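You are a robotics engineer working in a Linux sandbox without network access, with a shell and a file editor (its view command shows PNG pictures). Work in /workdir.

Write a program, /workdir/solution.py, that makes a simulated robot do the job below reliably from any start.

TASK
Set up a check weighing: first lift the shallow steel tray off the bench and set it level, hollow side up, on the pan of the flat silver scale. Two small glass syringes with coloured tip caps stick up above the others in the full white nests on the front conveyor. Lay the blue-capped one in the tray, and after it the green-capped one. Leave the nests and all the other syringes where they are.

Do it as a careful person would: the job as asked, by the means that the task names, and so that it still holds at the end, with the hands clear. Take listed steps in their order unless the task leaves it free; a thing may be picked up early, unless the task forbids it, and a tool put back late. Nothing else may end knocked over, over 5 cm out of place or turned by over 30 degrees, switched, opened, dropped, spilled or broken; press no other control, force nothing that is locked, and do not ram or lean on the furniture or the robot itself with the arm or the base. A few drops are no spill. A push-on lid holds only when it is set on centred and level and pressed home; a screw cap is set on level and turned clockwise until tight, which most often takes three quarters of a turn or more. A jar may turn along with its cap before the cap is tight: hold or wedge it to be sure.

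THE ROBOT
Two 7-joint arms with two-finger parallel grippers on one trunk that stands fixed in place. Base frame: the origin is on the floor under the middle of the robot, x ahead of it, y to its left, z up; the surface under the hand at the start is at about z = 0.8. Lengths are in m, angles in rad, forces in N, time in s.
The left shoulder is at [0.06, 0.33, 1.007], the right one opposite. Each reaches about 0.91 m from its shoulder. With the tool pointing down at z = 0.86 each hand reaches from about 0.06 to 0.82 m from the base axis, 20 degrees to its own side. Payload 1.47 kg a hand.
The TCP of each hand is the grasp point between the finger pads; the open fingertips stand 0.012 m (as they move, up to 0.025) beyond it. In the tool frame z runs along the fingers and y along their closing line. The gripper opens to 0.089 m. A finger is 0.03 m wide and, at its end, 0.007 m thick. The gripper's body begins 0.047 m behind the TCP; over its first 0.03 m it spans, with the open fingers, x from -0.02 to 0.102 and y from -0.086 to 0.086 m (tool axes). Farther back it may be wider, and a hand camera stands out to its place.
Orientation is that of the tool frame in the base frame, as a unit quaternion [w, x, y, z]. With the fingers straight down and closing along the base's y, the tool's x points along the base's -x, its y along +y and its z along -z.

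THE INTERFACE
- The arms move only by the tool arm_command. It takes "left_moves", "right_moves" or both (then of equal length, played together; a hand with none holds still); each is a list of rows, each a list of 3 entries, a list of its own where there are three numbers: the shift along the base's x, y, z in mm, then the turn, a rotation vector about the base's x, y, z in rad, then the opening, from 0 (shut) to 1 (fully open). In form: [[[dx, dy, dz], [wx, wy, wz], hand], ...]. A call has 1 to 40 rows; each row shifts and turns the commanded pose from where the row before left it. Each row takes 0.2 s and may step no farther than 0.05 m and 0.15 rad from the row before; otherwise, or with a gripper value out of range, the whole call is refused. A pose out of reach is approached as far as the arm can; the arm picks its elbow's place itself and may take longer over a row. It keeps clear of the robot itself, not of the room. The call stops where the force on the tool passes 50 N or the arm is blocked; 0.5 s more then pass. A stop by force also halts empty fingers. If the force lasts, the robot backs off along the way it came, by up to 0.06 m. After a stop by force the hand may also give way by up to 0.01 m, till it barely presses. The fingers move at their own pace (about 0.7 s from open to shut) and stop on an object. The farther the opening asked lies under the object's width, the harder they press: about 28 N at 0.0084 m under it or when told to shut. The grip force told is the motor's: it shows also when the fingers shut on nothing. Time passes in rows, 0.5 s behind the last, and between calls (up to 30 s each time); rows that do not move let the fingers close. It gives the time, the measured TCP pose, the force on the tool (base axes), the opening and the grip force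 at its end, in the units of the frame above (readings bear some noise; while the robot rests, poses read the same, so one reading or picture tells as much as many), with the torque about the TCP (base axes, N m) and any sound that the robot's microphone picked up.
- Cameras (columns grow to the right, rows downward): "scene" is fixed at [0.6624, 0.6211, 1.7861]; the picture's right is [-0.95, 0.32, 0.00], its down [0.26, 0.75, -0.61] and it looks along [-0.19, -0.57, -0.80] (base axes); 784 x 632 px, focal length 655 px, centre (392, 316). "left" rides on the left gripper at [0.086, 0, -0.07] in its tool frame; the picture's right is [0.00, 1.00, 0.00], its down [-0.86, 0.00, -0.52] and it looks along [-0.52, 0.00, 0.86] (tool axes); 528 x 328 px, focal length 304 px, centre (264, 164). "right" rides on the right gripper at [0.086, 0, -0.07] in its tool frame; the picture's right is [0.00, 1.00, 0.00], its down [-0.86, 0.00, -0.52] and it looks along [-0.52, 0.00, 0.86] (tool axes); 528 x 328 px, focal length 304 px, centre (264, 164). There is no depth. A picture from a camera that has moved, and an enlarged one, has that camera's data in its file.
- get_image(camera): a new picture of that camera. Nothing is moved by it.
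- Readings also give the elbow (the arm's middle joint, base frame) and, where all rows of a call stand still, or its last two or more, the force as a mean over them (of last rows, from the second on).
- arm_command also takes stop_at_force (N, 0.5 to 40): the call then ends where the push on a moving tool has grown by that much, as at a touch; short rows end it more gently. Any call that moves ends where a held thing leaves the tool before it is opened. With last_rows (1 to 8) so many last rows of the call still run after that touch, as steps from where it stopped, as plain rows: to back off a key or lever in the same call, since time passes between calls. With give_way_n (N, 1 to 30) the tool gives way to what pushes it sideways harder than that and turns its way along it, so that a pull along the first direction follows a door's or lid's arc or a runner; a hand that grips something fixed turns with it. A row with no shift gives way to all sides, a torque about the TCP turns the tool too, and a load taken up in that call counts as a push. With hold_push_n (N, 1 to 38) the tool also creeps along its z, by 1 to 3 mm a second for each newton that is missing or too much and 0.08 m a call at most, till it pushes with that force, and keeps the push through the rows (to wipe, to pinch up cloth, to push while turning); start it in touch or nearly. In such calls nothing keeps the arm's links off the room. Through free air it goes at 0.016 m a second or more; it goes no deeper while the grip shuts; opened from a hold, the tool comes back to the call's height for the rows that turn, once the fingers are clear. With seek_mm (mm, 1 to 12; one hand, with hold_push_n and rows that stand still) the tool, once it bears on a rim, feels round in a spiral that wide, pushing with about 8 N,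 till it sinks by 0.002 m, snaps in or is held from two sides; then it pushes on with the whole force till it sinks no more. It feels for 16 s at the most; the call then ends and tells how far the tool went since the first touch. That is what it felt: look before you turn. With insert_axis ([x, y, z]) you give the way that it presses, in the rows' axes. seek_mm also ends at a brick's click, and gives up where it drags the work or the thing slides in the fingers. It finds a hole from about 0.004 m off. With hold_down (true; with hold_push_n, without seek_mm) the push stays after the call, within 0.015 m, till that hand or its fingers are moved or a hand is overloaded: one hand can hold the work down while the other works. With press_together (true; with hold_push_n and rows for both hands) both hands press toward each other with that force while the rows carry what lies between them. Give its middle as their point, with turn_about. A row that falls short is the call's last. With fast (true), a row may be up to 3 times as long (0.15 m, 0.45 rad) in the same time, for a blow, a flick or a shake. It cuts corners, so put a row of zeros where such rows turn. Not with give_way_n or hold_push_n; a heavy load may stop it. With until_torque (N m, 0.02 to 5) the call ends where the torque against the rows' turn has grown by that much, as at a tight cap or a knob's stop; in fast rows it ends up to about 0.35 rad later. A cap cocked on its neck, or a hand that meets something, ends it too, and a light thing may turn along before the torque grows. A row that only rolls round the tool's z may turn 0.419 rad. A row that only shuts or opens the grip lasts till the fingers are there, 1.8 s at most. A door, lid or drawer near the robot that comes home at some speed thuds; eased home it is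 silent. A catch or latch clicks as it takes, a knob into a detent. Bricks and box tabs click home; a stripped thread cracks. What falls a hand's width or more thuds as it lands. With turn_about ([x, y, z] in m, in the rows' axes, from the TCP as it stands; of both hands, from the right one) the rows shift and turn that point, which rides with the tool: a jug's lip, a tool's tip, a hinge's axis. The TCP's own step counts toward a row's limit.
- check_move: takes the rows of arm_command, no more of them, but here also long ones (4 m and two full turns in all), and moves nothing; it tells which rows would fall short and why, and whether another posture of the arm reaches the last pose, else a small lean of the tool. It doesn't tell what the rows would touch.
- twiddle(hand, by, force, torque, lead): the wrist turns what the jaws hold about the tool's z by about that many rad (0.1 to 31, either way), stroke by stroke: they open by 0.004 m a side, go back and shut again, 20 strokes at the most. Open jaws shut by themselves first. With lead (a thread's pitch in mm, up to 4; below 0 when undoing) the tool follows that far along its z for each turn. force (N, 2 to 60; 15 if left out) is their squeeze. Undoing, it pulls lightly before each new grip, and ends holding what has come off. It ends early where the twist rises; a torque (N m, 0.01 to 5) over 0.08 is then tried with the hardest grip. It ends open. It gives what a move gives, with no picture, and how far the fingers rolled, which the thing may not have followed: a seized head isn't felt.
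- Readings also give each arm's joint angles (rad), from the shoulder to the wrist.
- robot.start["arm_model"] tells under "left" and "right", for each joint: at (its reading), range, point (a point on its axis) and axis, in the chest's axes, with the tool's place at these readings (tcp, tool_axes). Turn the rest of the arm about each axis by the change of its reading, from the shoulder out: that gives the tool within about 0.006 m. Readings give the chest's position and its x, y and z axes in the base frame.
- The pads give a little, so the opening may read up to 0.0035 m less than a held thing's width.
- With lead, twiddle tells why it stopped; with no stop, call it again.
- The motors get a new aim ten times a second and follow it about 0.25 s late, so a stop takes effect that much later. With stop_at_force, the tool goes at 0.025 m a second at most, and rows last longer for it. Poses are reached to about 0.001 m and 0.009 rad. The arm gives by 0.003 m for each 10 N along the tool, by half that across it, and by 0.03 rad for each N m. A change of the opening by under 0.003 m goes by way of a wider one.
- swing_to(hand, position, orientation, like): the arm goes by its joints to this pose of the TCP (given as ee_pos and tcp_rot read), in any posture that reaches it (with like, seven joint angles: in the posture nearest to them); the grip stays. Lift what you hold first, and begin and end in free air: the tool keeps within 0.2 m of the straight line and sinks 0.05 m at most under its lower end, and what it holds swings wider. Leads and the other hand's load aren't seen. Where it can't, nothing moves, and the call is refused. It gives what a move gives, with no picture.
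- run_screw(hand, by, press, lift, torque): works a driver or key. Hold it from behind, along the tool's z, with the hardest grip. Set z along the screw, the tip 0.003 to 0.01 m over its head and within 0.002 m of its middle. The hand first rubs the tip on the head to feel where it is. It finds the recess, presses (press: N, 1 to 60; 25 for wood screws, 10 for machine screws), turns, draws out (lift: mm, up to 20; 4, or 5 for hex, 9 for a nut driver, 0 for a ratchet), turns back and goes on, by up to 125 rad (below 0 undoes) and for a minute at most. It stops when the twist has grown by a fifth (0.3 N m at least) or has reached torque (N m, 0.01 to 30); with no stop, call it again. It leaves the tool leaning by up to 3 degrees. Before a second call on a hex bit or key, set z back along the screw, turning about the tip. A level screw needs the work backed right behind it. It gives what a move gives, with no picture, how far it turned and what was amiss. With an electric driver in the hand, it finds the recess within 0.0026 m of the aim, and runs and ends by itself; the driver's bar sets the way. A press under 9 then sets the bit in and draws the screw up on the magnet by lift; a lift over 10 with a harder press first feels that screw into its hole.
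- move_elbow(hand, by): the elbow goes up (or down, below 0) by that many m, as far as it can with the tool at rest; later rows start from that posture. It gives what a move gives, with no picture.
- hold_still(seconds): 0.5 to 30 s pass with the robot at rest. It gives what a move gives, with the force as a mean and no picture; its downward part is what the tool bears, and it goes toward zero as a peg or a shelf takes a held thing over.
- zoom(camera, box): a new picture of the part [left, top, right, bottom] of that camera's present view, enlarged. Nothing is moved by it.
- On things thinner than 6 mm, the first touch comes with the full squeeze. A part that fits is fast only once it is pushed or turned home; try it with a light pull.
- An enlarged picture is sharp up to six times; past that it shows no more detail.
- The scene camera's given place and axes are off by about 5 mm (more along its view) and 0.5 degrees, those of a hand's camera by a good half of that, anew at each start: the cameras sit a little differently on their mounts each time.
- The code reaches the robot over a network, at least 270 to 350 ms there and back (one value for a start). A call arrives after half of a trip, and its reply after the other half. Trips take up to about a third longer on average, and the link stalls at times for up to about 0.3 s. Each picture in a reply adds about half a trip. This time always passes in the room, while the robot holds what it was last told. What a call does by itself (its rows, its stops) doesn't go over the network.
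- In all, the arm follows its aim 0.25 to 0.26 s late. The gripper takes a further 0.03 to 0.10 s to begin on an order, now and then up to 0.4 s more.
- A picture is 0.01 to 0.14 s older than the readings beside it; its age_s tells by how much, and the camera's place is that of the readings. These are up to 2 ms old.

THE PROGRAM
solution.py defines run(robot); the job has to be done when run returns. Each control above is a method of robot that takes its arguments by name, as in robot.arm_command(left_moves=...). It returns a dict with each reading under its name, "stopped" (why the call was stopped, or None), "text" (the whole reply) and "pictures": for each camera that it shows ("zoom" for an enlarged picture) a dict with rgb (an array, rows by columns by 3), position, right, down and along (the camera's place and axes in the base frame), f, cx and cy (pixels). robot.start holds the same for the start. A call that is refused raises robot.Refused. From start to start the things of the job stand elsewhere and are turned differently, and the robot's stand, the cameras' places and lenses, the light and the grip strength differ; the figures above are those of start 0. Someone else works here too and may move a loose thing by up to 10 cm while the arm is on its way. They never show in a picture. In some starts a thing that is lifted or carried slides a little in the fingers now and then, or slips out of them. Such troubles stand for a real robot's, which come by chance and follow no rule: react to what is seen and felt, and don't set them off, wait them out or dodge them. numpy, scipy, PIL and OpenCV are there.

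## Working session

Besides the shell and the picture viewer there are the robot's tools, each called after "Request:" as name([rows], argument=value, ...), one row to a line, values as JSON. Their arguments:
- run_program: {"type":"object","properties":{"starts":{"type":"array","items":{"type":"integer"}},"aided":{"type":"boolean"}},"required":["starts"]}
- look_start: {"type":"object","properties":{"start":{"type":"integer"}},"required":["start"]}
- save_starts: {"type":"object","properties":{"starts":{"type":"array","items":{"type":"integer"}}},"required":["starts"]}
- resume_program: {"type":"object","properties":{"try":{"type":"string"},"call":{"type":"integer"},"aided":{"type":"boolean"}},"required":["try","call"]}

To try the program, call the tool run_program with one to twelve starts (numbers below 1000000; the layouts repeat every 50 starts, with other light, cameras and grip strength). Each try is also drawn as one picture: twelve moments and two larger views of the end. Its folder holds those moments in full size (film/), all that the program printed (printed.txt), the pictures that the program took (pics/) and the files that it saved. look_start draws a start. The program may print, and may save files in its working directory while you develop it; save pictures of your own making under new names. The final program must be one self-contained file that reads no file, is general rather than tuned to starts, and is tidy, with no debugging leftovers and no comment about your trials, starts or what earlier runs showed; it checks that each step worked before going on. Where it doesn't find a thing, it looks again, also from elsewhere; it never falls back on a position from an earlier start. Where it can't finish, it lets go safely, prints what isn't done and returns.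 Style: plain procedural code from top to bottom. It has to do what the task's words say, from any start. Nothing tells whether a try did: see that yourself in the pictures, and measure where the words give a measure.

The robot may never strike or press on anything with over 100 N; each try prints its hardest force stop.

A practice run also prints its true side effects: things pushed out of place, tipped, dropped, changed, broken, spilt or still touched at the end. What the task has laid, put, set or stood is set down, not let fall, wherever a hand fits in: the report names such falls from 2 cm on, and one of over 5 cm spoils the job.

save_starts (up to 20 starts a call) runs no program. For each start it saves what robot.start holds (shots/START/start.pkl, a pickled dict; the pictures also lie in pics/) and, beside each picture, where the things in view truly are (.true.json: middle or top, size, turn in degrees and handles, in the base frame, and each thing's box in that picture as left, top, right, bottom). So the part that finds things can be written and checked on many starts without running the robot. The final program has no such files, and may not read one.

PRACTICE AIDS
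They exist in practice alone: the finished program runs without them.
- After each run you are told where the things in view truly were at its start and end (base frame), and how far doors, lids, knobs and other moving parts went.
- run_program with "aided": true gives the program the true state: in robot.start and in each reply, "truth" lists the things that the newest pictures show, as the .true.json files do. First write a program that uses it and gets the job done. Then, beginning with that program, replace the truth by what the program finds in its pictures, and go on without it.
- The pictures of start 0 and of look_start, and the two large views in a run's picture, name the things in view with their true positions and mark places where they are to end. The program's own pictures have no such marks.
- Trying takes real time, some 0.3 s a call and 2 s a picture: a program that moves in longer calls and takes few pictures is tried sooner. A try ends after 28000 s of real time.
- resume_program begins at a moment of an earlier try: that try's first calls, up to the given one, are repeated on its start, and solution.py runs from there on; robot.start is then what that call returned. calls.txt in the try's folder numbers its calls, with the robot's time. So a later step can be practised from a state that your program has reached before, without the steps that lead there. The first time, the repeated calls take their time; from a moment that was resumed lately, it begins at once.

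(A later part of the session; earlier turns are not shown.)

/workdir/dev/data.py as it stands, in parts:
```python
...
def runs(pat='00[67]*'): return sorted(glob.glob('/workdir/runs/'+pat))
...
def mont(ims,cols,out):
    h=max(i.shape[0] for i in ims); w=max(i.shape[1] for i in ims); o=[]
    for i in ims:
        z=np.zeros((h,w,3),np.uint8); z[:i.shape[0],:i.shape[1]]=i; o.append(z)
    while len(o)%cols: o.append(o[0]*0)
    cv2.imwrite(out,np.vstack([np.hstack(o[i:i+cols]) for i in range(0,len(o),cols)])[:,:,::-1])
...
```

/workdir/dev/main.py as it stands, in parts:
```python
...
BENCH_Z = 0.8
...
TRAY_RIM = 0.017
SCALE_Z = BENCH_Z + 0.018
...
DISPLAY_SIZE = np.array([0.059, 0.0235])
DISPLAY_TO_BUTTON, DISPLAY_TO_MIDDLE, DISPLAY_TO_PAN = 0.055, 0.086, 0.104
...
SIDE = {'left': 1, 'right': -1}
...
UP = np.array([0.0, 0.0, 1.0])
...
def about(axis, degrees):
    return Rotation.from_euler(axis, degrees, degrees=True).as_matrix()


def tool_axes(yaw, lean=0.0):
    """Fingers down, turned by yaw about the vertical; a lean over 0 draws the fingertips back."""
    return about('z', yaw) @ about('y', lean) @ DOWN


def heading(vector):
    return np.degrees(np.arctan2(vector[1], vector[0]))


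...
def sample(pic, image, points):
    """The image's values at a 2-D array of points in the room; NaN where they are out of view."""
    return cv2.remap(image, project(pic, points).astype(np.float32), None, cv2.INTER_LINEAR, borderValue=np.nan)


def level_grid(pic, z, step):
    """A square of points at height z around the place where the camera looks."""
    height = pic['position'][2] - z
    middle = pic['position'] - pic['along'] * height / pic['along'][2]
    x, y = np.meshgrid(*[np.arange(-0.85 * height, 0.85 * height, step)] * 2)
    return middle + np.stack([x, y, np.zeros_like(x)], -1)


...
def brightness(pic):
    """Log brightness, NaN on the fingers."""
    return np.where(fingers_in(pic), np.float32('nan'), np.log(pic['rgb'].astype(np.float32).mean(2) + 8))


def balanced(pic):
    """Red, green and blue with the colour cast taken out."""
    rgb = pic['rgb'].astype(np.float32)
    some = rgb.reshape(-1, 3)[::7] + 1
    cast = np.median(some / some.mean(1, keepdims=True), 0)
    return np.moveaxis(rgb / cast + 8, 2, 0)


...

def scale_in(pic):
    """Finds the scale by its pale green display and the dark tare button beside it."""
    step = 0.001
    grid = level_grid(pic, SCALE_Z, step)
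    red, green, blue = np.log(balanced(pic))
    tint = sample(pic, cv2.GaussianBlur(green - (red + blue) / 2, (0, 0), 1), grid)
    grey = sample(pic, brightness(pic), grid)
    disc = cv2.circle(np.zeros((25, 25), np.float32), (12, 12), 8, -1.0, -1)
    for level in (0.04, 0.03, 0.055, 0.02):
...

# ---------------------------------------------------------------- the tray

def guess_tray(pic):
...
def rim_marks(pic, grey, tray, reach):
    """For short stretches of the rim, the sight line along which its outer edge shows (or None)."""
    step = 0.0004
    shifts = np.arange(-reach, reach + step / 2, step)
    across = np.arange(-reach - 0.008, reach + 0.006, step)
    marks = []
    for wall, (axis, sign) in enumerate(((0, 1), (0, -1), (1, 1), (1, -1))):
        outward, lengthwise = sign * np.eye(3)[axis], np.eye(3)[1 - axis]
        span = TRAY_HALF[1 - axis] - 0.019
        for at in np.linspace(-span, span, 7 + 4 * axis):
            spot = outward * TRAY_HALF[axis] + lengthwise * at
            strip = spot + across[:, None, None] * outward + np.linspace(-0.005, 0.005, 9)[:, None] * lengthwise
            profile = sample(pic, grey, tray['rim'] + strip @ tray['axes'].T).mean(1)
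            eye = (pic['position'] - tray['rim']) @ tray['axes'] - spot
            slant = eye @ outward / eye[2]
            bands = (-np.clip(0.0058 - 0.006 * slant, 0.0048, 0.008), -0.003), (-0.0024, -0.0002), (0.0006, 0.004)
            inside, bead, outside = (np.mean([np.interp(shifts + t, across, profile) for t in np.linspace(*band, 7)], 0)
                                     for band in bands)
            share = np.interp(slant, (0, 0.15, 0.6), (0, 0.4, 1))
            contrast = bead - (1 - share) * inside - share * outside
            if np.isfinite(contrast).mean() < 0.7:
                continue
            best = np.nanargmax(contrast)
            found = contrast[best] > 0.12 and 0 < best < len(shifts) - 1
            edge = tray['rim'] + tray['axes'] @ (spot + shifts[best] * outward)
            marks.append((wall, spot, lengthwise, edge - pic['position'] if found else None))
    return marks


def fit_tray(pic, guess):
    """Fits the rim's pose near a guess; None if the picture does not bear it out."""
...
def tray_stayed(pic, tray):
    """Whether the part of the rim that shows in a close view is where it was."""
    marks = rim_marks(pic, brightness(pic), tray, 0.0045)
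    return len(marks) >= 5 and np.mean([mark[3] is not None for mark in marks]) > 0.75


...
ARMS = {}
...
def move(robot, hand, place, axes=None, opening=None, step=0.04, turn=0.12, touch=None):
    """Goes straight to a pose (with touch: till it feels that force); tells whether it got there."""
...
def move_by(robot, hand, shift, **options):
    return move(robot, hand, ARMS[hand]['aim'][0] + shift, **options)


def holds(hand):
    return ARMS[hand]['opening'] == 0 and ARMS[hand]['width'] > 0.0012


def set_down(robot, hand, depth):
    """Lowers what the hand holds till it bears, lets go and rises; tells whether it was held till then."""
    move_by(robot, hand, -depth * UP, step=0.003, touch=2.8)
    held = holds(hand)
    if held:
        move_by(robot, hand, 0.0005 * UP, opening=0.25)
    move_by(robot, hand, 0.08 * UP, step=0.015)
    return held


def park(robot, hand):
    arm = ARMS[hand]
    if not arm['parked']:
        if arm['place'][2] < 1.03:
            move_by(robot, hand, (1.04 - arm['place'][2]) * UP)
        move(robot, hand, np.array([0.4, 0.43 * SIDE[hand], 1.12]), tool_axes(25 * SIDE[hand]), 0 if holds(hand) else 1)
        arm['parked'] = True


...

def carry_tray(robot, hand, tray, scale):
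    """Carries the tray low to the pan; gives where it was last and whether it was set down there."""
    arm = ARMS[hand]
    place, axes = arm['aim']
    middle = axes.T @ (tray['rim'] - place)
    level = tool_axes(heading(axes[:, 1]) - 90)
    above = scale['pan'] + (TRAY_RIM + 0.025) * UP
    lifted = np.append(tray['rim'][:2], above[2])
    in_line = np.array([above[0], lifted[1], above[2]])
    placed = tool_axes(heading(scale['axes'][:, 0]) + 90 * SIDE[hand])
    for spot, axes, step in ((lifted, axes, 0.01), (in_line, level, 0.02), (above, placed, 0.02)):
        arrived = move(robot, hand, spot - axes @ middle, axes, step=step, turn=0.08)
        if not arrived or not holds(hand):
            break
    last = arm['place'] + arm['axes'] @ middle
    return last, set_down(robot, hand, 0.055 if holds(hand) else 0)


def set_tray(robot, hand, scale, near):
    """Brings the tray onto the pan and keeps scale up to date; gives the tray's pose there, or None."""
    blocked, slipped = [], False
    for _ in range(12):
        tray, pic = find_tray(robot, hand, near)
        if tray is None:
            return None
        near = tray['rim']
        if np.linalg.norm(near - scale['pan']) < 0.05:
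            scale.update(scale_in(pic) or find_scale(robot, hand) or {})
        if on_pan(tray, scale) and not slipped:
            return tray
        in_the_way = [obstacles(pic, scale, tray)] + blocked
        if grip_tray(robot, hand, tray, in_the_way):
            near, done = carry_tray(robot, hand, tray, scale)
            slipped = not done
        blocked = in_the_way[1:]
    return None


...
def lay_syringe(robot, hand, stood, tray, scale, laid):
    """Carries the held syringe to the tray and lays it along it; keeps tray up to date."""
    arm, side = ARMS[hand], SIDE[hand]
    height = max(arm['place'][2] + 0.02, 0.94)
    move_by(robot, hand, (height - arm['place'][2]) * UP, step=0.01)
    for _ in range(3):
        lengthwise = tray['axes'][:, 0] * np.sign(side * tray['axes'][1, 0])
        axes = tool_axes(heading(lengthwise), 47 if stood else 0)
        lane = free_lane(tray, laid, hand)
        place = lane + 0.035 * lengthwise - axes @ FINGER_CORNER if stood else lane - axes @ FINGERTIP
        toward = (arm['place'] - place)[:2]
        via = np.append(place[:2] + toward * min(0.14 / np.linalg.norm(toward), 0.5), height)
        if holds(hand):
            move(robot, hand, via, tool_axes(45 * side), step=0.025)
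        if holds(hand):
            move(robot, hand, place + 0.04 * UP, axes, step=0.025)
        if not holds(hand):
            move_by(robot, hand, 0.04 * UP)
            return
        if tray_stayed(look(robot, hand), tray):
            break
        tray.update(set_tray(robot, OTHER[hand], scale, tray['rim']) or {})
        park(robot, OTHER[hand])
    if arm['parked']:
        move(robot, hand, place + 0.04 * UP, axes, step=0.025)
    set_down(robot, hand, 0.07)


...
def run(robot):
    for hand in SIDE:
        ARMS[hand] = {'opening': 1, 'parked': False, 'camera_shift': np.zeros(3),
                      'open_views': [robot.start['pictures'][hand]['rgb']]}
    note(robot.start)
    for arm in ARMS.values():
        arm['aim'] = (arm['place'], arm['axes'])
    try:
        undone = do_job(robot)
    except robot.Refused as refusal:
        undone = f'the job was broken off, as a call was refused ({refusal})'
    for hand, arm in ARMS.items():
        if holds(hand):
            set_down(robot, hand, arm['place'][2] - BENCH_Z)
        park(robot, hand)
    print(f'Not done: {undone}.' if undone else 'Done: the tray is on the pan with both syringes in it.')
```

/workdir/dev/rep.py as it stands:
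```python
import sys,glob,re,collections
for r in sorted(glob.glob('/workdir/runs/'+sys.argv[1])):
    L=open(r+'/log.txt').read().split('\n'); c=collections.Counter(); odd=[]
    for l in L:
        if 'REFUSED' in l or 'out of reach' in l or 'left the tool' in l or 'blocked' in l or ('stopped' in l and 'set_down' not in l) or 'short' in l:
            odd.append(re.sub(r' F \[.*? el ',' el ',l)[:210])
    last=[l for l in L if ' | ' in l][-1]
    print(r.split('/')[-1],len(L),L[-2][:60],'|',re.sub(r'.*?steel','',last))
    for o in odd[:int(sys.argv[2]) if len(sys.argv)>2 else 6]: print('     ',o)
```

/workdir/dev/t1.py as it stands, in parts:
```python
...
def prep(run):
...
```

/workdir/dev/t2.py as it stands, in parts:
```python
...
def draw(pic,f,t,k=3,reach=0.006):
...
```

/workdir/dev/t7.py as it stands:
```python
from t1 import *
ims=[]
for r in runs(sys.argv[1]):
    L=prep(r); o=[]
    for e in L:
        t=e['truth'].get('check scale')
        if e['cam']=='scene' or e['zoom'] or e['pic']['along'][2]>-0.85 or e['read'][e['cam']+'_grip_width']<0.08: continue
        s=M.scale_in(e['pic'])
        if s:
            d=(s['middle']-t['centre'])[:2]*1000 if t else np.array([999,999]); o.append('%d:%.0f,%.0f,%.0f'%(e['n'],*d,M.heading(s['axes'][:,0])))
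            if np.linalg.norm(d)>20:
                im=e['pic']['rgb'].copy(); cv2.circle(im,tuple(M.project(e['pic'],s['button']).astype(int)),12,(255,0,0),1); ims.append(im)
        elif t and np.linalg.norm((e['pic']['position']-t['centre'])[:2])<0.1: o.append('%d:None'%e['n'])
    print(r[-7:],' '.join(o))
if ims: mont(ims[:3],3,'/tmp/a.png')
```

View /tmp/a.png

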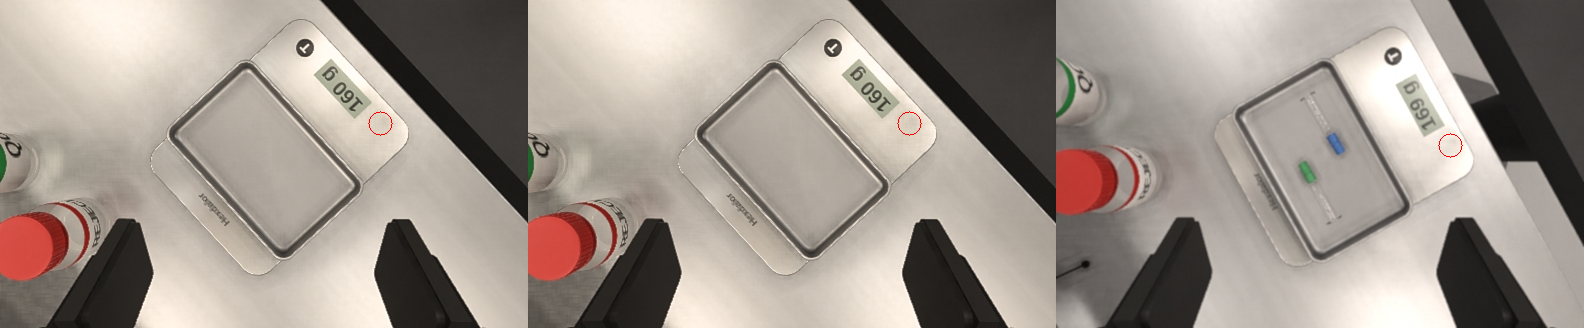

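```bash
cd /workdir; python3 - <<'E'
s=open('dev/main.py').read()
a=s.index('def scale_in'); b=s.index('# ---------------------------------------------------------------- the tray\n')
s=s[:a]+'''def button_near(grey, pixel):
    """The middle of the black disc near a pixel of a picture with 1 mm to the pixel, or None."""
    corner = np.round(pixel).astype(int) - 18
    patch = grey[corner[1]:corner[1] + 37, corner[0]:corner[0] + 37]
    if patch.shape != (37, 37) or np.isnan(patch).any():
        return None
    radius = np.hypot(*np.mgrid[-12:13, -12:13])
    face, surround = (radius > 4) & (radius < 8), (radius > 9.5) & (radius < 12.5)
    kernel = (surround / surround.sum() - face / face.sum()).astype(np.float32)
    _, contrast, _, at = cv2.minMaxLoc(cv2.matchTemplate(patch, kernel, cv2.TM_CCORR))
    return corner + at + 12 if contrast > 0.45 else None


def scale_in(pic):
    """Finds the scale by its pale green display and the tare button at one end of that."""
    step = 0.001
    grid = level_grid(pic, SCALE_Z, step)
    red, green, blue = np.log(balanced(pic))
    tint = sample(pic, cv2.GaussianBlur(green - (red + blue) / 2, (0, 0), 1), grid)
    grey = sample(pic, brightness(pic), grid)
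    for level in (0.04, 0.03, 0.055, 0.02):
        mask = cv2.morphologyEx((tint > level).astype(np.uint8), cv2.MORPH_CLOSE, np.ones((7, 7)))
        mask = cv2.morphologyEx(mask, cv2.MORPH_OPEN, np.ones((3, 3)))
        for outline in cv2.findContours(mask, cv2.RETR_EXTERNAL, cv2.CHAIN_APPROX_SIMPLE)[0]:
            middle, size, angle = cv2.minAreaRect(outline)
            if np.abs(np.sort(size)[::-1] * step - DISPLAY_SIZE).max() > 0.006:
                continue
            aside = about('z', angle + 90 * (size[0] < size[1]))[:2, 0] * DISPLAY_TO_BUTTON / step
            buttons = [at for at in (button_near(grey, middle + way * aside) for way in (1, -1)) if at is not None]
            if len(buttons) == 1:
                display, button = (grid[0, 0] + np.append(at, 0) * step for at in (middle, buttons[0]))
                axes = about('z', heading(button - display) + 90)
                return {'pan': display + DISPLAY_TO_PAN * axes[:, 0], 'axes': axes, 'button': button,
                        'middle': display + DISPLAY_TO_MIDDLE * axes[:, 0]}
    return None


'''+s[b:]
a=s.index('def set_down'); b=s.index('def park')
s=s[:a]+'''def lower(robot, hand, depth):
    """Lowers the hand by depth at most; tells whether what it holds has come to bear on something."""
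    return not move_by(robot, hand, -depth * UP, step=0.003, touch=2.8) and holds(hand)


def let_go(robot, hand):
    if holds(hand):
        move_by(robot, hand, 0.0005 * UP, opening=0.25)
    move_by(robot, hand, 0.08 * UP, step=0.015)


'''+s[b:]
a=s.index('def carry_tray'); b=s.index('def set_tray')
s=s[:a]+'''def carry_tray(robot, hand, tray, scale):
    """Carries the tray low to the pan; gives where it was last and whether it was set down there."""
    arm = ARMS[hand]
    place, gripped = arm['aim']
    middle = gripped.T @ (tray['rim'] - place)
    above = scale['pan'] + (TRAY_RIM + 0.025) * UP
    way = [(np.append(tray['rim'][:2], above[2]), gripped),
           (np.array([above[0], tray['rim'][1], above[2]]), tool_axes(heading(gripped[:, 1]) - 90)),
           (above, tool_axes(heading(scale['axes'][:, 0]) + 90 * SIDE[hand]))]

    def follow(poses):
        return all(move(robot, hand, spot - axes @ middle, axes, step=0.015, turn=0.08) and holds(hand)
                   for spot, axes in poses)

    done = follow(way) and lower(robot, hand, 0.036)
    if not done and holds(hand):
        move_by(robot, hand, max(above[2] - (arm['place'] + arm['axes'] @ middle)[2], 0) * UP)
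        follow(way[1::-1])
        lower(robot, hand, 0.06)
    last = arm['place'] + arm['axes'] @ middle
    let_go(robot, hand)
    return last, done


'''+s[b:]
s=s.replace("""    set_down(robot, hand, 0.07)
""","""    lower(robot, hand, 0.07)
    let_go(robot, hand)
""").replace("""            set_down(robot, hand, arm['place'][2] - BENCH_Z)
""","""            lower(robot, hand, arm['place'][2] - BENCH_Z)
            let_go(robot, hand)
""")
open('dev/main.py','w').write(s)
E
python3 dev/t7.py '009*' | cut -c1-150; python3 dev/t7.py '00[678]*' | cut -c1-100; for s in 1 14; do echo == $s; sed 's/ | blue.*//; s/get_image left/img/; s/ q \[.*el/ el/; s/arm_c l//; s/<set_tray:[0-9]*//' runs/009_start$s/log.txt | sed -n '8,26p' | cut -c1-125; done
```

```text
_start1 3:-1,-1,-1 41:-2,0,1 42:-1,-1,0 49:-1,-1,0 51:-2,-0,1 52:-2,-0,1 68:-1,0,0 72:-2,1,1 76:-1,-1,-1 78:-1,0,0 80:-1,0,0 82:-1,-0,0 84:-2,0,1 86:-
start14 3:-1,-1,-1 23:-1,-1,0 24:-2,1,1 49:-1,1,1 51:0,-1,-1 84:None 86:None 88:-2,-0,0 90:-1,-0,1
start15 3:-1,-1,0 23:-1,-0,0 24:-1,-0,0 40:-1,1,1 44:None 48:-1,-2,-1 50:-1,-2,-1 52:-2,-0,1 54:-1,0,0 56:-1,-1,0 58:-1,-1,-1 60:-1,-1,0 62:-1,-0,0 72
start28 3:0,0,0 5:999,999,0 23:1,-0,-1 24:0,0,0 49:0,1,1 51:0,0,0 76:None 78:None 80:-0,1,1 82:-0,1,1
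start32 3:2,0,1 23:2,-0,0 24:1,0,1 49:-0,2,1 51:-0,2,1 76:None 78:None 80:2,-0,0 82:2,1,1
_start4 3:-1,-3,-1 33:-1,-2,0 34:-1,-2,0 50:-1,-1,1 52:-2,-1,0 56:None 60:-2,-2,0 62:-2,-1,1 64:-3,-1,1 66:-2,-0,1 68:-2,-1,0 70:-2,-2,1 72:-1,-1,1 80
_start0 3:0,1,1 28:-1,0,1 59:-0,1,1 60:-1,1,1 91:None 92:None
_start1 3:-1,1,1 28:-1,-0,1 59:-1,1,1 60:-1,1,1 91:None 92:None
_start2 3:-3,0,1 28:0,1,1 59:-2,2,1 60:-2,2,1 91:None 92:None
_start7 3:1,-1,-1 28:0,1,0 59:0,1,1 60:0,1,1 91:None 92:None
start11 3:1,1,1 28:-0,1,1 59:0,0,0 60:0,-0,0 91:None 92:None
start14 3:-0,0,0 28:-1,1,1 59:-0,1,1 60:-0,1,1 91:None 92:None
start15 3:-1,1,1 34:-1,-1,-0 65:-0,1,1 66:-1,2,1 97:None 98:None
start21 3:0,2,1 28:-0,0,1 59:1,1,0 60:0,2,1 91:None 92:None
start28 3:0,1,0 6:1,-2,-1 66:-0,2,1 97:0,1,1 98:0,1,1 129:None 130:None
_start3 3:-1,-0,0 28:None 59:-1,2,1 60:-1,2,1 91:None 92:None
start32 3:-1,2,1 28:1,0,1 59:1,1,0 60:1,1,0 91:None 92:None
start34 3:-1,-0,0 28:0,-1,0 59:-1,3,2 60:-1,1,1 91:None 92:None
_start4 3:-0,-0,1 60:-1,-0,1 91:-1,-1,0 92:-1,-1,0 123:None 124:None
_start9 3:-1,1,0 28:-0,-0,1 59:-1,2,1 60:-0,1,0 91:None 92:None
_start0 3:-2,2,1 23:-1,1,0 24:-1,-0,-1 49:-0,1,1 51:0,0,1 76:-2,0,0 78:-2,0,0 80:-1,2,1 82:-1,0,0
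== 1
  #8 img find_tray:455 steel [0.462, 0.136, 0.809] 105.0 0
  #9 15.7s  grip_tray:495 [0.411, 0.1222, 0.94] F [0.2, 0.2, -0.4] w 0.0355 0.0 el 1.23
  #10 img grip_tray:497 steel [0.462, 0.136, 0.809] 105.0 0
  #11 20.3s  grip_tray:499 [0.4109, 0.1218, 0.8612] F [-0.3, -0.6, 0.0] w 0.0355 0.0 el 1.23
  #12 img grip_tray:497 steel [0.462, 0.136, 0.809] 105.0 0
  #13 22.7s  move_by:349<grip_tray:510 [0.4098, 0.1218, 0.9592] F [0.6, 0.7, 0.4] w 0.0355 0.0 el 1.23
  #14 25.8s  view:409<find_tray:443 [0.4908, 0.1588, 1.0154] F [0.1, -0.1, -0.4] w 0.0889 0.1 el 1.26
  #15 img view:410<find_tray:443 steel [0.462, 0.136, 0.809] 105.0 0
  #16 img find_tray:455 steel [0.462, 0.136, 0.809] 105.0 0
  #17 30.4s  grip_tray:495 [0.411, 0.1234, 0.9416] F [0.4, 0.3, -0.5] w 0.0354 0.1 el 1.23
  #18 img grip_tray:497 steel [0.462, 0.136, 0.809] 105.0 0
  #19 35.1s  grip_tray:499 [0.4109, 0.1227, 0.8617] F [-0.1, -0.4, -0.9] w 0.0354 0.1 el 1.23
  #20 img grip_tray:497 steel [0.462, 0.136, 0.809] 105.0 0
  #21 37.9s  grip_tray:499 [0.411, 0.1225, 0.8316] F [1.0, 0.2, -0.4] w 0.0354 0.1 el 1.23
  #22 img grip_tray:503 steel [0.462, 0.136, 0.809] 105.0 0
  #23 40.7s  move_by:349<grip_tray:510 [0.4117, 0.1233, 0.9584] F [0.3, 0.5, -0.3] w 0.0354 0.1 el 1.24
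  #24 43.8s  view:409<find_tray:443 [0.4897, 0.1607, 1.0156] F [0.0, -0.5, 0.3] w 0.0884 0.2 el 1.26
  #25 img view:410<find_tray:443 steel [0.462, 0.136, 0.809] 105.0 0
  #26 img find_tray:455 steel [0.462, 0.136, 0.809] 105.0 0
== 14
  #8 img find_tray:455 steel [0.352, 0.039, 0.809] 21.0 0
  #9 14.1s  grip_tray:495 [0.3325, 0.0887, 0.9388] F [0.3, 0.8, -1.0] w 0.0357 0.0 el 1.30
  #10 img grip_tray:497 steel [0.352, 0.039, 0.809] 21.0 0
  #11 18.7s  grip_tray:499 [0.3337, 0.0892, 0.8598] F [0.5, -0.3, -0.1] w 0.0357 0.2 el 1.30
  #12 img grip_tray:497 steel [0.352, 0.039, 0.809] 21.0 0
  #13 21.4s  grip_tray:499 [0.3332, 0.0906, 0.83] F [-0.8, 0.3, -0.4] w 0.0357 0.0 el 1.30
  #14 img grip_tray:503 steel [0.352, 0.039, 0.809] 21.0 0
  #15 23.3s  move_by:349<grip_tray:504 [0.3332, 0.0906, 0.8304] F [-0.2, 0.0, 0.0] w 0.0028 25.4 el 1.30
  #16 25.2s  carry_tray:525 [0.3318, 0.0898, 0.8743] F [-0.1, -0.7, -1.0] w 0.0028 25.0 el 1.30
  #17 26.8s  carry_tray:525 [0.4095, 0.0888, 0.8721] F [0.1, 0.1, -1.2] w 0.0028 25.7 el 1.30
  #18 30.8s  carry_tray:525 [0.3745, -0.1495, 0.8717] F [-0.4, 0.4, -1.0] w 0.0028 25.4 el 1.25
  #19 33.9s  move_by:349<set_down:358 [0.3755, -0.1483, 0.8465] F [0.3, -0.3, 0.1] w 0.0028 25.4 el 1.24 stopped in row 11 (l
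  #20 35.1s  move_by:349<set_down:361 [0.3755, -0.1484, 0.8472] F [0.9, 0.5, 0.9] w 0.0221 0.6 el 1.24
  #21 37.1s  move_by:349<set_down:362 [0.3734, -0.1501, 0.9267] F [0.1, -0.9, 0.0] w 0.0221 0.0 el 1.26
  #22 40.1s  view:409<find_tray:443 [0.4466, -0.12, 1.0146] F [-0.2, -0.6, 0.5] w 0.0887 0.1 el 1.27
  #23 img view:410<find_tray:443 steel [0.435, -0.149, 0.827] 90.0 0
  #24 img find_tray:455 steel [0.435, -0.149, 0.827] 90.0 0
  #25 42.8s  move_by:349<park:370 [0.4459, -0.1184, 1.0402] F [1.1, -0.1, 0.2] w 0.0887 0.0 el 1.27
  #26 47.2s  park:371<view:403 [0.3981, 0.4268, 1.1205] F [0.4, 0.8, 1.2] w 0.0887 0.0 el 1.29
```

```bash
cd /workdir; cat > dev/t8.py <<'E'
from t2 import *
ims=[]
for r in runs(sys.argv[1]):
    L=prep(r); o=[]; tray=None
    for e in L:
        if not e['stack'] or len(e['stack'])<2: continue
        t=e['truth'].get('steel tray')
        if e['stack'][1].startswith('find_tray') and t:
            tray=M.fit_tray(e['pic'],dict(rim=np.array(t['centre'])+[0,0,0.008],axes=M.about('z',t['yaw'])))
        if e['stack'][1].startswith(('grip_tray','lay_syr')) and tray:
            m=M.rim_marks(e['pic'],M.brightness(e['pic']),tray,0.0045); ok=M.tray_stayed(e['pic'],tray)
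            bad=''.join(str(int(M.tray_stayed(e['pic'],dict(tray,rim=tray['rim']+tray['axes']@d)))) for d in ([0,.015,0],[0,-.015,0],[0.06,0,0],[-.06,0,0],[0,0.05,0],[0,-0.05,0]))
            o.append('%d:%d/%d%s%s'%(e['n'],sum(k[3] is not None for k in m),len(m),'' if ok else '!','' if bad=='000000' else '('+bad+')'))
            if not ok: ims.append(draw(e['pic'],tray,t,k=1,reach=0.0045)[0])
    print(r[-7:],' '.join(o))
if ims: mont(ims[:3],3,'/tmp/a.png')
E
python3 dev/t8.py '00[89]*'
```

```text
_start0 10:23/23 12:19/19(001000) 14:11/11(001000) 44:23/23 71:24/24
_start1 10:23/23 12:14/18 18:23/23 20:14/18 22:6/11! 28:24/24 30:18/18(000100) 32:11/13 44:23/23 46:0/19! 54:23/23 56:18/18(000100) 58:10/10(000100)
start14 10:23/23 12:19/19(000100) 14:11/11(000100) 44:23/23 79:23/23
start15 10:23/23 12:17/17(001000) 14:8/9(001000) 26:23/23 28:17/17(001000) 30:9/9(001000)
start28 10:23/23 12:18/18(001000) 14:9/9(001000) 44:22/22 71:23/23
start32 10:23/23 12:18/18(000100) 14:12/12(000100) 44:23/23 71:24/24
_start4 10:23/23 12:1/17! 20:23/23 22:16/18 24:8/9(001000) 36:24/24 38:18/18(001000) 40:9/9(001000)
```

View /tmp/a.png

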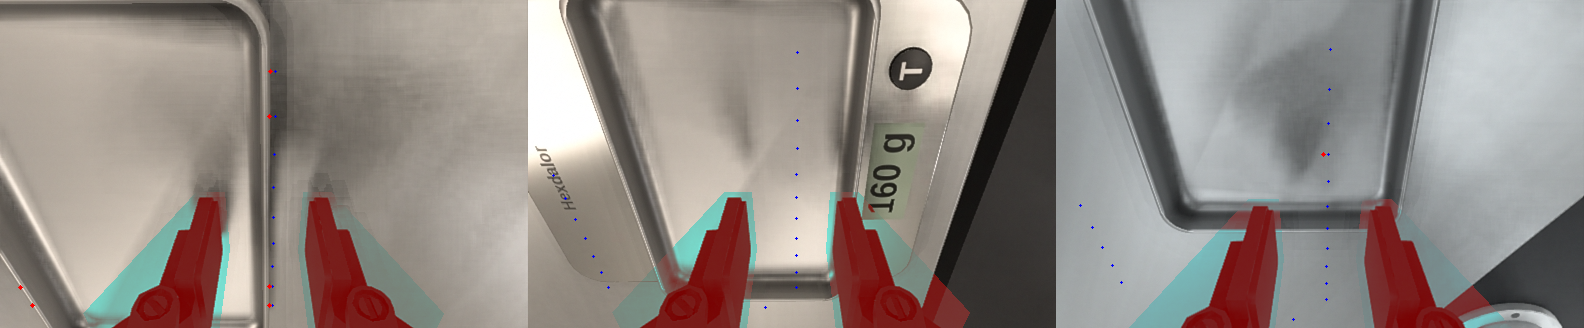

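```bash
cd /workdir; python3 - <<'E'
s=open('dev/main.py').read()
s=s.replace("share = np.interp(slant, (0, 0.15, 0.6), (0, 0.4, 1))","share = np.interp(slant, (-0.15, 0, 0.15, 0.6), (0, 0.3, 0.4, 1))").replace("contrast[best] > 0.12","contrast[best] > 0.08")
s=s.replace("""        move_by(robot, hand, 0.0005 * UP, opening=0.25)
""","""        move_by(robot, hand, 0.001 * UP, opening=0.25)
""")
open('dev/main.py','w').write(s)
E
python3 dev/t8.py '00[89]*'; python3 dev/t1.py | sed 's/np.float64//g' | cut -c1-90; python3 dev/t5.py 2>/dev/null | grep -v '^  '
```

```text
_start0 10:23/23 12:19/19(001000) 14:11/11(001000) 44:23/23 71:24/24
_start1 10:23/23 12:14/18 18:23/23 20:15/18 22:7/11! 28:24/24 30:18/18 32:12/13 44:23/23 46:0/19! 54:23/23 56:18/18(000100) 58:10/10(000100)
start14 10:23/23 12:19/19(000100) 14:11/11(000100) 44:23/23 79:23/23
start15 10:23/23 12:16/17(001000) 14:8/9(001000) 26:23/23 28:17/17(001000) 30:9/9(001000)
start28 10:23/23 12:18/18(001000) 14:9/9(001000) 44:22/22 71:23/23
start32 10:23/23 12:18/18(000100) 14:12/12(000100) 44:23/23 71:24/24
_start4 10:23/23 12:0/17! 20:23/23 22:18/18(001000) 24:9/9(001000) 36:24/24 38:18/18(001000) 40:9/9(001000)
_start0 (array([0.4, 0.6]), (0.5)) ([-1.5, 0.7, 0.7], (-0.5), (0.5), 0, 36, 36) 0.07 0.98 
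_start1 (array([-0.7,  1. ]), (1.0)) ([-1.2, 0.7, -0.8], (0.2), (0.1), 0, 36, 36) 0.06 0.8
_start2 (array([-3.2,  0.5]), (0.5)) ([1.5, -1.6, -0.2], (0.1), (0.2), 0, 36, 36) 0.05 0.7
_start7 (array([ 1.2, -0.8]), (-0.5)) ([1.5, 0.3, -0.5], (-0.1), (0.9), 0, 25, 25) 0.05 0.
start11 (array([0.7, 0.6]), (0.5)) ([0.6, 0.8, 0.9], (0.3), (0.4), 0, 36, 36) 0.05 0.90 sc
start14 (array([-0. ,  0.3]), (0.0)) ([-1.0, 0.9, -1.0], (-0.1), (1.1), 0, 36, 36) 0.05 0.
start15 (array([-0.9,  1.1]), (0.5)) ([0.2, -1.9, 4.1], (0.2), (1.4), 0, 36, 36) 0.05 0.75
start21 (array([0.1, 2.1]), (0.5)) ([0.8, -0.9, 0.2], (0.4), (0.2), 0, 25, 25) 0.05 0.74 s
start28 (array([0.3, 0.9]), (0.0)) ([7.9, -1.4, -9.5], (1.0), (4.1), 0, 36, 36) 0.05 0.75 
_start3 (array([-0.9, -0.3]), (0.0)) ([-1.8, 0.9, -0.3], (0.3), (0.3), 0, 36, 36) 0.05 0.7
start32 (array([-1. ,  1.7]), (0.5)) ([3.5, -0.8, -1.2], (0.5), (0.3), 0, 22, 23) 0.06 0.7
start34 (array([-0.8, -0.1]), (0.0)) ([-0.5, -1.4, -0.1], (-0.3), (0.2), 0, 35, 35) 0.07 0
_start4 (array([-0.4, -0.2]), (0.5)) ([-2.4, -2.0, -0.2], (-0.4), (0.5), 0, 36, 36) 0.07 0
_start9 (array([-0.9,  0.6]), (0.1)) ([-1.0, -0.7, 0.2], (0.1), (0.1), 0, 36, 36) 0.05 0.9
_start0 ['1000000', '1000000']
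```

```bash
cd /workdir; python3 - <<'E'
s=open('dev/main.py').read()
s=s.replace("share = np.interp(slant, (-0.15, 0, 0.15, 0.6), (0, 0.3, 0.4, 1))","share = np.interp(slant, (0, 0.15, 0.6), (0, 0.4, 1))")
s=s.replace("""            found = contrast[best] > 0.08 and 0 < best < len(shifts) - 1
""","").replace("edge - pic['position'] if found else None","edge - pic['position'] if contrast[best] > 0.1 else None")
open('dev/main.py','w').write(s)
E
python3 dev/t8.py '00[89]*'; python3 dev/t1.py | sed 's/np.float64//g' | cut -c1-90
```

```text
_start0 10:23/23 12:19/19(011000) 14:11/11(011000) 44:23/23 71:24/24
_start1 10:23/23 12:18/18(000100) 18:23/23 20:18/18(000100) 22:11/11(000100) 28:24/24 30:18/18(000100) 32:13/13(000100) 44:23/23 46:3/19! 54:23/23 56:18/18(000100) 58:10/10(000100)
start14 10:23/23 12:19/19(000100) 14:11/11(000100) 44:23/23 79:23/23
start15 10:23/23 12:17/17(001000) 14:9/9(001000) 26:23/23 28:17/17(001000) 30:9/9(001000)
start28 10:23/23 12:18/18(001000) 14:9/9(001000) 44:22/22 71:23/23
start32 10:23/23 12:18/18(000100) 14:12/12(000100) 44:23/23 71:24/24
_start4 10:23/23 12:1/17! 20:23/23 22:18/18(001000) 24:9/9(001000) 36:24/24 38:18/18(001000) 40:9/9(001000)
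_start0 (array([0.4, 0.6]), (0.5)) ([-1.5, 0.7, 0.7], (-0.5), (0.5), 0, 36, 36) 0.06 0.66 
_start1 (array([-0.7,  1. ]), (1.0)) ([-1.2, 0.7, -0.8], (0.2), (0.1), 0, 36, 36) 0.05 0.6
_start2 (array([-3.2,  0.5]), (0.5)) ([1.5, -1.6, -0.2], (0.1), (0.2), 0, 36, 36) 0.05 0.6
_start7 (array([ 1.2, -0.8]), (-0.5)) ([1.5, 0.3, -0.5], (-0.1), (0.9), 0, 25, 25) 0.05 0.
start11 (array([0.7, 0.6]), (0.5)) ([0.6, 0.8, 1.0], (0.3), (0.3), 0, 36, 36) 0.05 0.67 sc
start14 (array([-0. ,  0.3]), (0.0)) ([-1.0, 0.9, -1.0], (-0.1), (1.1), 0, 36, 36) 0.05 0.
start15 (array([-0.9,  1.1]), (0.5)) ([0.0, -1.5, 3.0], (0.2), (1.1), 0, 36, 36) 0.05 0.67
start21 (array([0.1, 2.1]), (0.5)) ([0.8, -0.9, 0.2], (0.4), (0.2), 0, 25, 25) 0.05 0.69 s
start28 (array([0.3, 0.9]), (0.0)) ([0.2, -1.1, 1.9], (0.0), (0.9), 0, 36, 36) 0.06 0.70 s
_start3 (array([-0.9, -0.3]), (0.0)) ([-1.8, 0.9, -0.3], (0.3), (0.4), 0, 36, 36) 0.05 0.6
start32 (array([-1. ,  1.7]), (0.5)) ([4.1, -1.2, -2.3], (0.3), (1.0), 0, 23, 23) 0.05 0.6
start34 (array([-0.8, -0.1]), (0.0)) ([-0.5, -1.5, -0.2], (-0.2), (0.2), 0, 35, 35) 0.05 0
_start4 (array([-0.4, -0.2]), (0.5)) ([-2.4, -2.0, -0.2], (-0.4), (0.5), 0, 36, 36) 0.05 0
_start9 (array([-0.9,  0.6]), (0.1)) ([-1.0, -0.7, 0.2], (0.1), (0.1), 0, 36, 36) 0.05 0.6
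```

```bash
cd /workdir; cat dev/main.py dev/spy.py > solution.py; python3 -c "import solution"
```

```text
(no output)
```

Request:
run_program(starts=[1,4,15,5], aided=true)

```text
start 1: the program ran to its end; ended at 144 s after 84 calls; force stops 0; side effects: none; picture: runs/010_start1/film.png
truly, at the start (base frame, m): steel tray middle [0.462, 0.136, 0.809], turned 105.0 degrees; check scale pan top [0.378, -0.15, 0.818], turned -90.0 degrees; blue capped syringe middle [0.741, -0.209, 0.948], turned -90.0 degrees; green capped syringe middle [0.741, 0.134, 0.948], turned -90.0 degrees; front left syringe nest middle [0.826, 0.074, 0.906], turned -90.0 degrees; front right syringe nest middle [0.826, -0.235, 0.906], turned -90.0 degrees; grey capped syringe middle [0.575, 0.195, 0.837], turned -90.0 degrees; blue sample rack middle [0.575, 0.22, 0.817], turned -90.0 degrees; red pot lid middle [0.565, -0.23, 0.879], turned -90.0 degrees; check scale middle [0.36, -0.15, 0.809], turned -90.0 degrees; check scale tare button middle [0.274, -0.205, 0.819], slid to -0.0 (shut 0.0, open 0.002); syringe middle [0.733, 0.152, 0.884], turned -90.0 degrees; syringe middle [0.733, 0.117, 0.884], turned -90.0 degrees; syringe middle [0.743, 0.135, 0.884], turned -90.0 degrees; syringe middle [0.733, 0.083, 0.884], turned -90.0 degrees; syringe middle [0.753, 0.152, 0.884], turned -90.0 degrees
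truly, at the end (base frame, m): steel tray middle [0.379, -0.15, 0.827], turned 89.0 degrees; check scale pan top [0.378, -0.15, 0.818], turned -90.0 degrees; blue capped syringe middle [0.36, -0.18, 0.828], turned -179.0 degrees; green capped syringe middle [0.396, -0.122, 0.828], turned -3.0 degrees; front left syringe nest middle [0.826, 0.074, 0.906], turned -90.0 degrees; front right syringe nest middle [0.826, -0.235, 0.906], turned -90.0 degrees; green pot lid middle [0.575, -0.33, 0.879], turned -90.0 degrees; red emergency stop button middle [0.407, -0.695, 0.907], slid to 0.0 (shut 0.0, open 0.007); green start button middle [0.53, 0.618, 0.86], slid to -0.0 (shut 0.0, open 0.004); quality sample pot middle [0.575, -0.33, 0.841], turned -90.0 degrees; red pot lid middle [0.565, -0.23, 0.879], turned -90.0 degrees; row lifter switch middle [0.312, -0.695, 0.888], turned to 45.0 degrees (shut -45.0, open 45.0); leak tester lid middle [0.576, 0.69, 0.914], turned to -0.0 degrees (shut 0.0, open 105.0); reject pot middle [0.565, -0.23, 0.841], turned -90.0 degrees; pre-inked stamp middle [0.435, 0.67, 0.833], turned -84.0 degrees; check scale tare button middle [0.274, -0.205, 0.819], slid to -0.0 (shut 0.0, open 0.002)
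truly, parts that move: check scale tare button slides from 0 (shut) to 2 (open) mm: -0 at the start, -0 to -0 on the way, -0 at the end; green start button slides from 0 (shut) to 4 (open) mm: -0 at the start, -0 to -0 on the way, -0 at the end; leak tester lid turns from 0 (shut) to 105 (open) degrees: -0 at the start, -0 to -0 on the way, -0 at the end; red emergency stop button slides from 0 (shut) to 7 (open) mm: 0 at the start, 0 to 0 on the way, 0 at the end; row lifter switch turns from -45 (shut) to 45 (open) degrees: 45 at the start, 45 to 45 on the way, 45 at the end
Done: the tray is on the pan with both syringes in it.

start 4: the program ran to its end; ended at 145 s after 84 calls; force stops 0; side effects: none; picture: runs/010_start4/film.png
truly, at the start (base frame, m): steel tray middle [0.39, 0.232, 0.809], turned -61.0 degrees; check scale pan top [0.378, -0.15, 0.818], turned -90.0 degrees; blue capped syringe middle [0.741, -0.209, 0.948], turned -90.0 degrees; green capped syringe middle [0.741, 0.134, 0.948], turned -90.0 degrees; front left syringe nest middle [0.826, 0.075, 0.906], turned -90.0 degrees; front right syringe nest middle [0.826, -0.235, 0.906], turned -90.0 degrees; check scale middle [0.36, -0.15, 0.809], turned -90.0 degrees; check scale tare button middle [0.274, -0.205, 0.819], slid to -0.0 (shut 0.0, open 0.002); red pot lid middle [0.565, -0.23, 0.879], turned -90.0 degrees; reject pot middle [0.565, -0.23, 0.841], turned -90.0 degrees; green pot lid middle [0.575, -0.33, 0.879], turned -90.0 degrees; quality sample pot middle [0.575, -0.33, 0.841], turned -90.0 degrees; grey capped syringe middle [0.575, 0.195, 0.837], turned -90.0 degrees; syringe middle [0.733, -0.158, 0.884], turned -90.0 degrees; syringe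 middle [0.733, -0.192, 0.884], turned -90.0 degrees; syringe middle [0.733, -0.226, 0.884], turned -90.0 degrees
truly, at the end (base frame, m): steel tray middle [0.379, -0.152, 0.827], turned -90.0 degrees; check scale pan top [0.378, -0.15, 0.818], turned -90.0 degrees; blue capped syringe middle [0.363, -0.181, 0.828], turned -179.0 degrees; green capped syringe middle [0.393, -0.125, 0.828], turned -3.0 degrees; front left syringe nest middle [0.826, 0.075, 0.906], turned -90.0 degrees; front right syringe nest middle [0.826, -0.235, 0.906], turned -90.0 degrees; green pot lid middle [0.575, -0.33, 0.879], turned -90.0 degrees; red emergency stop button middle [0.407, -0.695, 0.907], slid to 0.0 (shut 0.0, open 0.007); quality sample pot middle [0.575, -0.33, 0.841], turned -90.0 degrees; red pot lid middle [0.565, -0.23, 0.879], turned -90.0 degrees; row lifter switch middle [0.312, -0.695, 0.888], turned to 45.0 degrees (shut -45.0, open 45.0); reject pot middle [0.565, -0.23, 0.841], turned -90.0 degrees; check scale tare button middle [0.274, -0.205, 0.819], slid to -0.0 (shut 0.0, open 0.002); grey capped syringe middle [0.575, 0.195, 0.837], turned -90.0 degrees; blue sample rack middle [0.575, 0.22, 0.817], turned -90.0 degrees; check scale middle [0.36, -0.15, 0.809], turned -90.0 degrees
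truly, parts that move: check scale tare button slides from 0 (shut) to 2 (open) mm: -0 at the start, -0 to -0 on the way, -0 at the end; red emergency stop button slides from 0 (shut) to 7 (open) mm: 0 at the start, 0 to 0 on the way, 0 at the end; row lifter switch turns from -45 (shut) to 45 (open) degrees: 45 at the start, 45 to 45 on the way, 45 at the end; blue reset button slides from 0 (shut) to 4 (open) mm: -0 at the start, -0 to -0 on the way, -0 at the end
Done: the tray is on the pan with both syringes in it.

start 15: the program ran to its end; ended at 144 s after 84 calls; force stops 0; side effects: none; picture: runs/010_start15/film.png
truly, at the start (base frame, m): steel tray middle [0.272, 0.341, 0.809], turned -95.0 degrees; check scale pan top [0.378, -0.15, 0.818], turned -90.0 degrees; blue capped syringe middle [0.741, -0.209, 0.948], turned -90.0 degrees; green capped syringe middle [0.741, 0.134, 0.948], turned -90.0 degrees; front left syringe nest middle [0.826, 0.074, 0.906], turned -90.0 degrees; front right syringe nest middle [0.826, -0.235, 0.906], turned -90.0 degrees; check scale middle [0.36, -0.15, 0.809], turned -90.0 degrees; red pot lid middle [0.565, -0.23, 0.879], turned -90.0 degrees; check scale tare button middle [0.274, -0.205, 0.819], slid to -0.0 (shut 0.0, open 0.002); reject pot middle [0.565, -0.23, 0.841], turned -90.0 degrees; grey capped syringe middle [0.575, 0.195, 0.837], turned -90.0 degrees; green pot lid middle [0.575, -0.33, 0.879], turned -90.0 degrees; blue sample rack middle [0.575, 0.22, 0.817], turned -90.0 degrees; quality sample pot middle [0.575, -0.33, 0.841], turned -90.0 degrees; syringe middle [0.733, -0.158, 0.884], turned -90.0 degrees; syringe middle [0.733, -0.192, 0.884], turned -90.0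 degrees
truly, at the end (base frame, m): steel tray middle [0.378, -0.152, 0.827], turned -91.0 degrees; check scale pan top [0.378, -0.15, 0.818], turned -90.0 degrees; blue capped syringe middle [0.365, -0.182, 0.828], turned 180.0 degrees; green capped syringe middle [0.396, -0.124, 0.828], turned -3.0 degrees; front left syringe nest middle [0.826, 0.074, 0.906], turned -90.0 degrees; front right syringe nest middle [0.826, -0.235, 0.906], turned -90.0 degrees; green pot lid middle [0.575, -0.33, 0.879], turned -90.0 degrees; red emergency stop button middle [0.407, -0.695, 0.907], slid to 0.0 (shut 0.0, open 0.007); quality sample pot middle [0.575, -0.33, 0.841], turned -90.0 degrees; red pot lid middle [0.565, -0.23, 0.879], turned -90.0 degrees; row lifter switch middle [0.312, -0.695, 0.888], turned to 45.0 degrees (shut -45.0, open 45.0); reject pot middle [0.565, -0.23, 0.841], turned -90.0 degrees; check scale tare button middle [0.274, -0.205, 0.819], slid to -0.0 (shut 0.0, open 0.002); grey capped syringe middle [0.575, 0.195, 0.837], turned -90.0 degrees; blue sample rack middle [0.575, 0.22, 0.817], turned -90.0 degrees; check scale middle [0.36, -0.15, 0.809], turned -90.0 degrees
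truly, parts that move: check scale tare button slides from 0 (shut) to 2 (open) mm: -0 at the start, -0 to -0 on the way, -0 at the end; red emergency stop button slides from 0 (shut) to 7 (open) mm: 0 at the start, 0 to 0 on the way, 0 at the end; row lifter switch turns from -45 (shut) to 45 (open) degrees: 45 at the start, 45 to 45 on the way, 45 at the end
Done: the tray is on the pan with both syringes in it.

start 5: the program ran to its end; ended at 175 s after 105 calls; force stops 0; side effects: none; picture: runs/010_start5/film.png
truly, at the start (base frame, m): steel tray middle [0.402, 0.142, 0.809], turned 72.0 degrees; check scale pan top [0.378, -0.15, 0.818], turned -90.0 degrees; blue capped syringe middle [0.741, -0.209, 0.948], turned -90.0 degrees; green capped syringe middle [0.741, 0.134, 0.948], turned -90.0 degrees; front left syringe nest middle [0.826, 0.074, 0.906], turned -90.0 degrees; front right syringe nest middle [0.826, -0.235, 0.906], turned -90.0 degrees; check scale middle [0.36, -0.15, 0.809], turned -90.0 degrees; red pot lid middle [0.565, -0.23, 0.879], turned -90.0 degrees; check scale tare button middle [0.274, -0.205, 0.819], slid to -0.0 (shut 0.0, open 0.002); reject pot middle [0.565, -0.23, 0.841], turned -90.0 degrees; green pot lid middle [0.575, -0.33, 0.879], turned -90.0 degrees; grey capped syringe middle [0.575, 0.195, 0.837], turned -90.0 degrees; quality sample pot middle [0.575, -0.33, 0.841], turned -90.0 degrees; blue sample rack middle [0.575, 0.22, 0.817], turned -90.0 degrees; syringe middle [0.733, -0.158, 0.884], turned -90.0 degrees; syringe middle [0.733, -0.192, 0.884], turned -90.0 degrees
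truly, at the end (base frame, m): steel tray middle [0.378, -0.149, 0.827], turned 90.0 degrees; check scale pan top [0.378, -0.15, 0.818], turned -90.0 degrees; blue capped syringe middle [0.359, -0.177, 0.828], turned -178.0 degrees; green capped syringe middle [0.395, -0.122, 0.828], turned -1.0 degrees; front left syringe nest middle [0.826, 0.074, 0.906], turned -90.0 degrees; front right syringe nest middle [0.826, -0.235, 0.906], turned -90.0 degrees; green pot lid middle [0.575, -0.33, 0.879], turned -90.0 degrees; red emergency stop button middle [0.407, -0.695, 0.907], slid to 0.0 (shut 0.0, open 0.007); quality sample pot middle [0.575, -0.33, 0.841], turned -90.0 degrees; red pot lid middle [0.565, -0.23, 0.879], turned -90.0 degrees; row lifter switch middle [0.312, -0.695, 0.888], turned to 45.0 degrees (shut -45.0, open 45.0); reject pot middle [0.565, -0.23, 0.841], turned -90.0 degrees; check scale tare button middle [0.274, -0.205, 0.819], slid to -0.0 (shut 0.0, open 0.002); grey capped syringe middle [0.575, 0.195, 0.837], turned -90.0 degrees; blue sample rack middle [0.575, 0.22, 0.817], turned -90.0 degrees; check scale middle [0.36, -0.15, 0.809], turned -90.0 degrees
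truly, parts that move: check scale tare button slides from 0 (shut) to 2 (open) mm: -0 at the start, -0 to -0 on the way, -0 at the end; red emergency stop button slides from 0 (shut) to 7 (open) mm: 0 at the start, 0 to 0 on the way, 0 at the end; row lifter switch turns from -45 (shut) to 45 (open) degrees: 45 at the start, 45 to 45 on the way, 45 at the end; blue reset button slides from 0 (shut) to 4 (open) mm: -0 at the start, -0 to -0 on the way, -0 at the end
Done: the tray is on the pan with both syringes in it.
```

```bash
cd /workdir; python3 dev/rep.py '010*'
```

```text
010_start1 86 Done: the tray is on the pan with both syringes in it. |  [0.379, -0.15, 0.827] 89.0 0 | blue  [0.36, -0.18, 0.828] -179.0 86 | green [0.396, -0.122, 0.828] -3.0 86
        #19 36.4s arm_c l move_by:354<lower:363 [0.3254, -0.1502, 0.8484] el 1.17 stopped in row 11 (left hand): the force on the tool changed by as much as was asked; the commanded pose now lies on the row's line, a
        #45 81.4s arm_c r move_by:354<lower:363 [0.3591, -0.1941, 0.85] el 1.30 stopped in row 15 (right hand): the force on the tool changed by as much as was asked; the commanded pose now lies on the row's line, as
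        #72 125.8s arm_c l move_by:354<lower:363 [0.3976, -0.108, 0.85] el 1.28 stopped in row 15 (left hand): the force on the tool changed by as much as was asked; the commanded pose now lies on the row's line, as 
010_start15 86 Done: the tray is on the pan with both syringes in it. |  [0.378, -0.152, 0.827] -91.0 0 | blue  [0.365, -0.182, 0.828] 180.0 86 | green [0.396, -0.124, 0.828] -3.0 86
        #19 40.9s arm_c l move_by:354<lower:363 [0.3243, -0.1513, 0.8493] el 1.25 stopped in row 10 (left hand): the force on the tool changed by as much as was asked; the commanded pose now lies on the row's line, a
        #45 83.2s arm_c r move_by:354<lower:363 [0.3575, -0.1969, 0.8498] el 1.30 stopped in row 15 (right hand): the force on the tool changed by as much as was asked; the commanded pose now lies on the row's line, 
        #72 125.5s arm_c l move_by:354<lower:363 [0.3973, -0.11, 0.85] el 1.27 stopped in row 15 (left hand): the force on the tool changed by as much as was asked; the commanded pose now lies on the row's line, as f
010_start4 86 Done: the tray is on the pan with both syringes in it. |  [0.379, -0.152, 0.827] -90.0 0 | blue  [0.363, -0.181, 0.828] -179.0 86 | green [0.393, -0.125, 0.828] -3.0 86
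        #19 38.7s arm_c l move_by:354<lower:363 [0.324, -0.1521, 0.8483] el 1.26 stopped in row 11 (left hand): the force on the tool changed by as much as was asked; the commanded pose now lies on the row's line, as
        #45 84.1s arm_c r move_by:354<lower:363 [0.359, -0.196, 0.8503] el 1.30 stopped in row 15 (right hand): the force on the tool changed by as much as was asked; the commanded pose now lies on the row's line, as
        #72 126.3s arm_c l move_by:354<lower:363 [0.3956, -0.1109, 0.8518] el 1.28 stopped in row 14 (left hand): the force on the tool changed by as much as was asked; the commanded pose now lies on the row's line, 
010_start5 107 Done: the tray is on the pan with both syringes in it. |  [0.378, -0.149, 0.827] 90.0 0 | blue  [0.359, -0.177, 0.828] -178.0 86 | green [0.395, -0.122, 0.828] -1.0 86
        #17 28.1s arm_c l <genexpr>:531<follow:531 [0.3472, 0.1586, 0.8733] el 1.30 stopped in row 2 (left hand): the held thing left the tool; the commanded pose is now the measured one
        #32 57.9s arm_c l move_by:354<lower:363 [0.3246, -0.1508, 0.849] el 1.26 stopped in row 11 (left hand): the force on the tool changed by as much as was asked; the commanded pose now lies on the row's line, as
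        #58 103.4s arm_c r move_by:354<lower:363 [0.3595, -0.1914, 0.85] el 1.31 stopped in row 15 (right hand): the force on the tool changed by as much as was asked; the commanded pose now lies on the row's line, a
        #93 155.4s arm_c l move_by:354<lower:363 [0.3951, -0.1068, 0.8512] el 1.28 stopped in row 14 (left hand): the force on the tool changed by as much as was asked; the commanded pose now lies on the row's line, 
```

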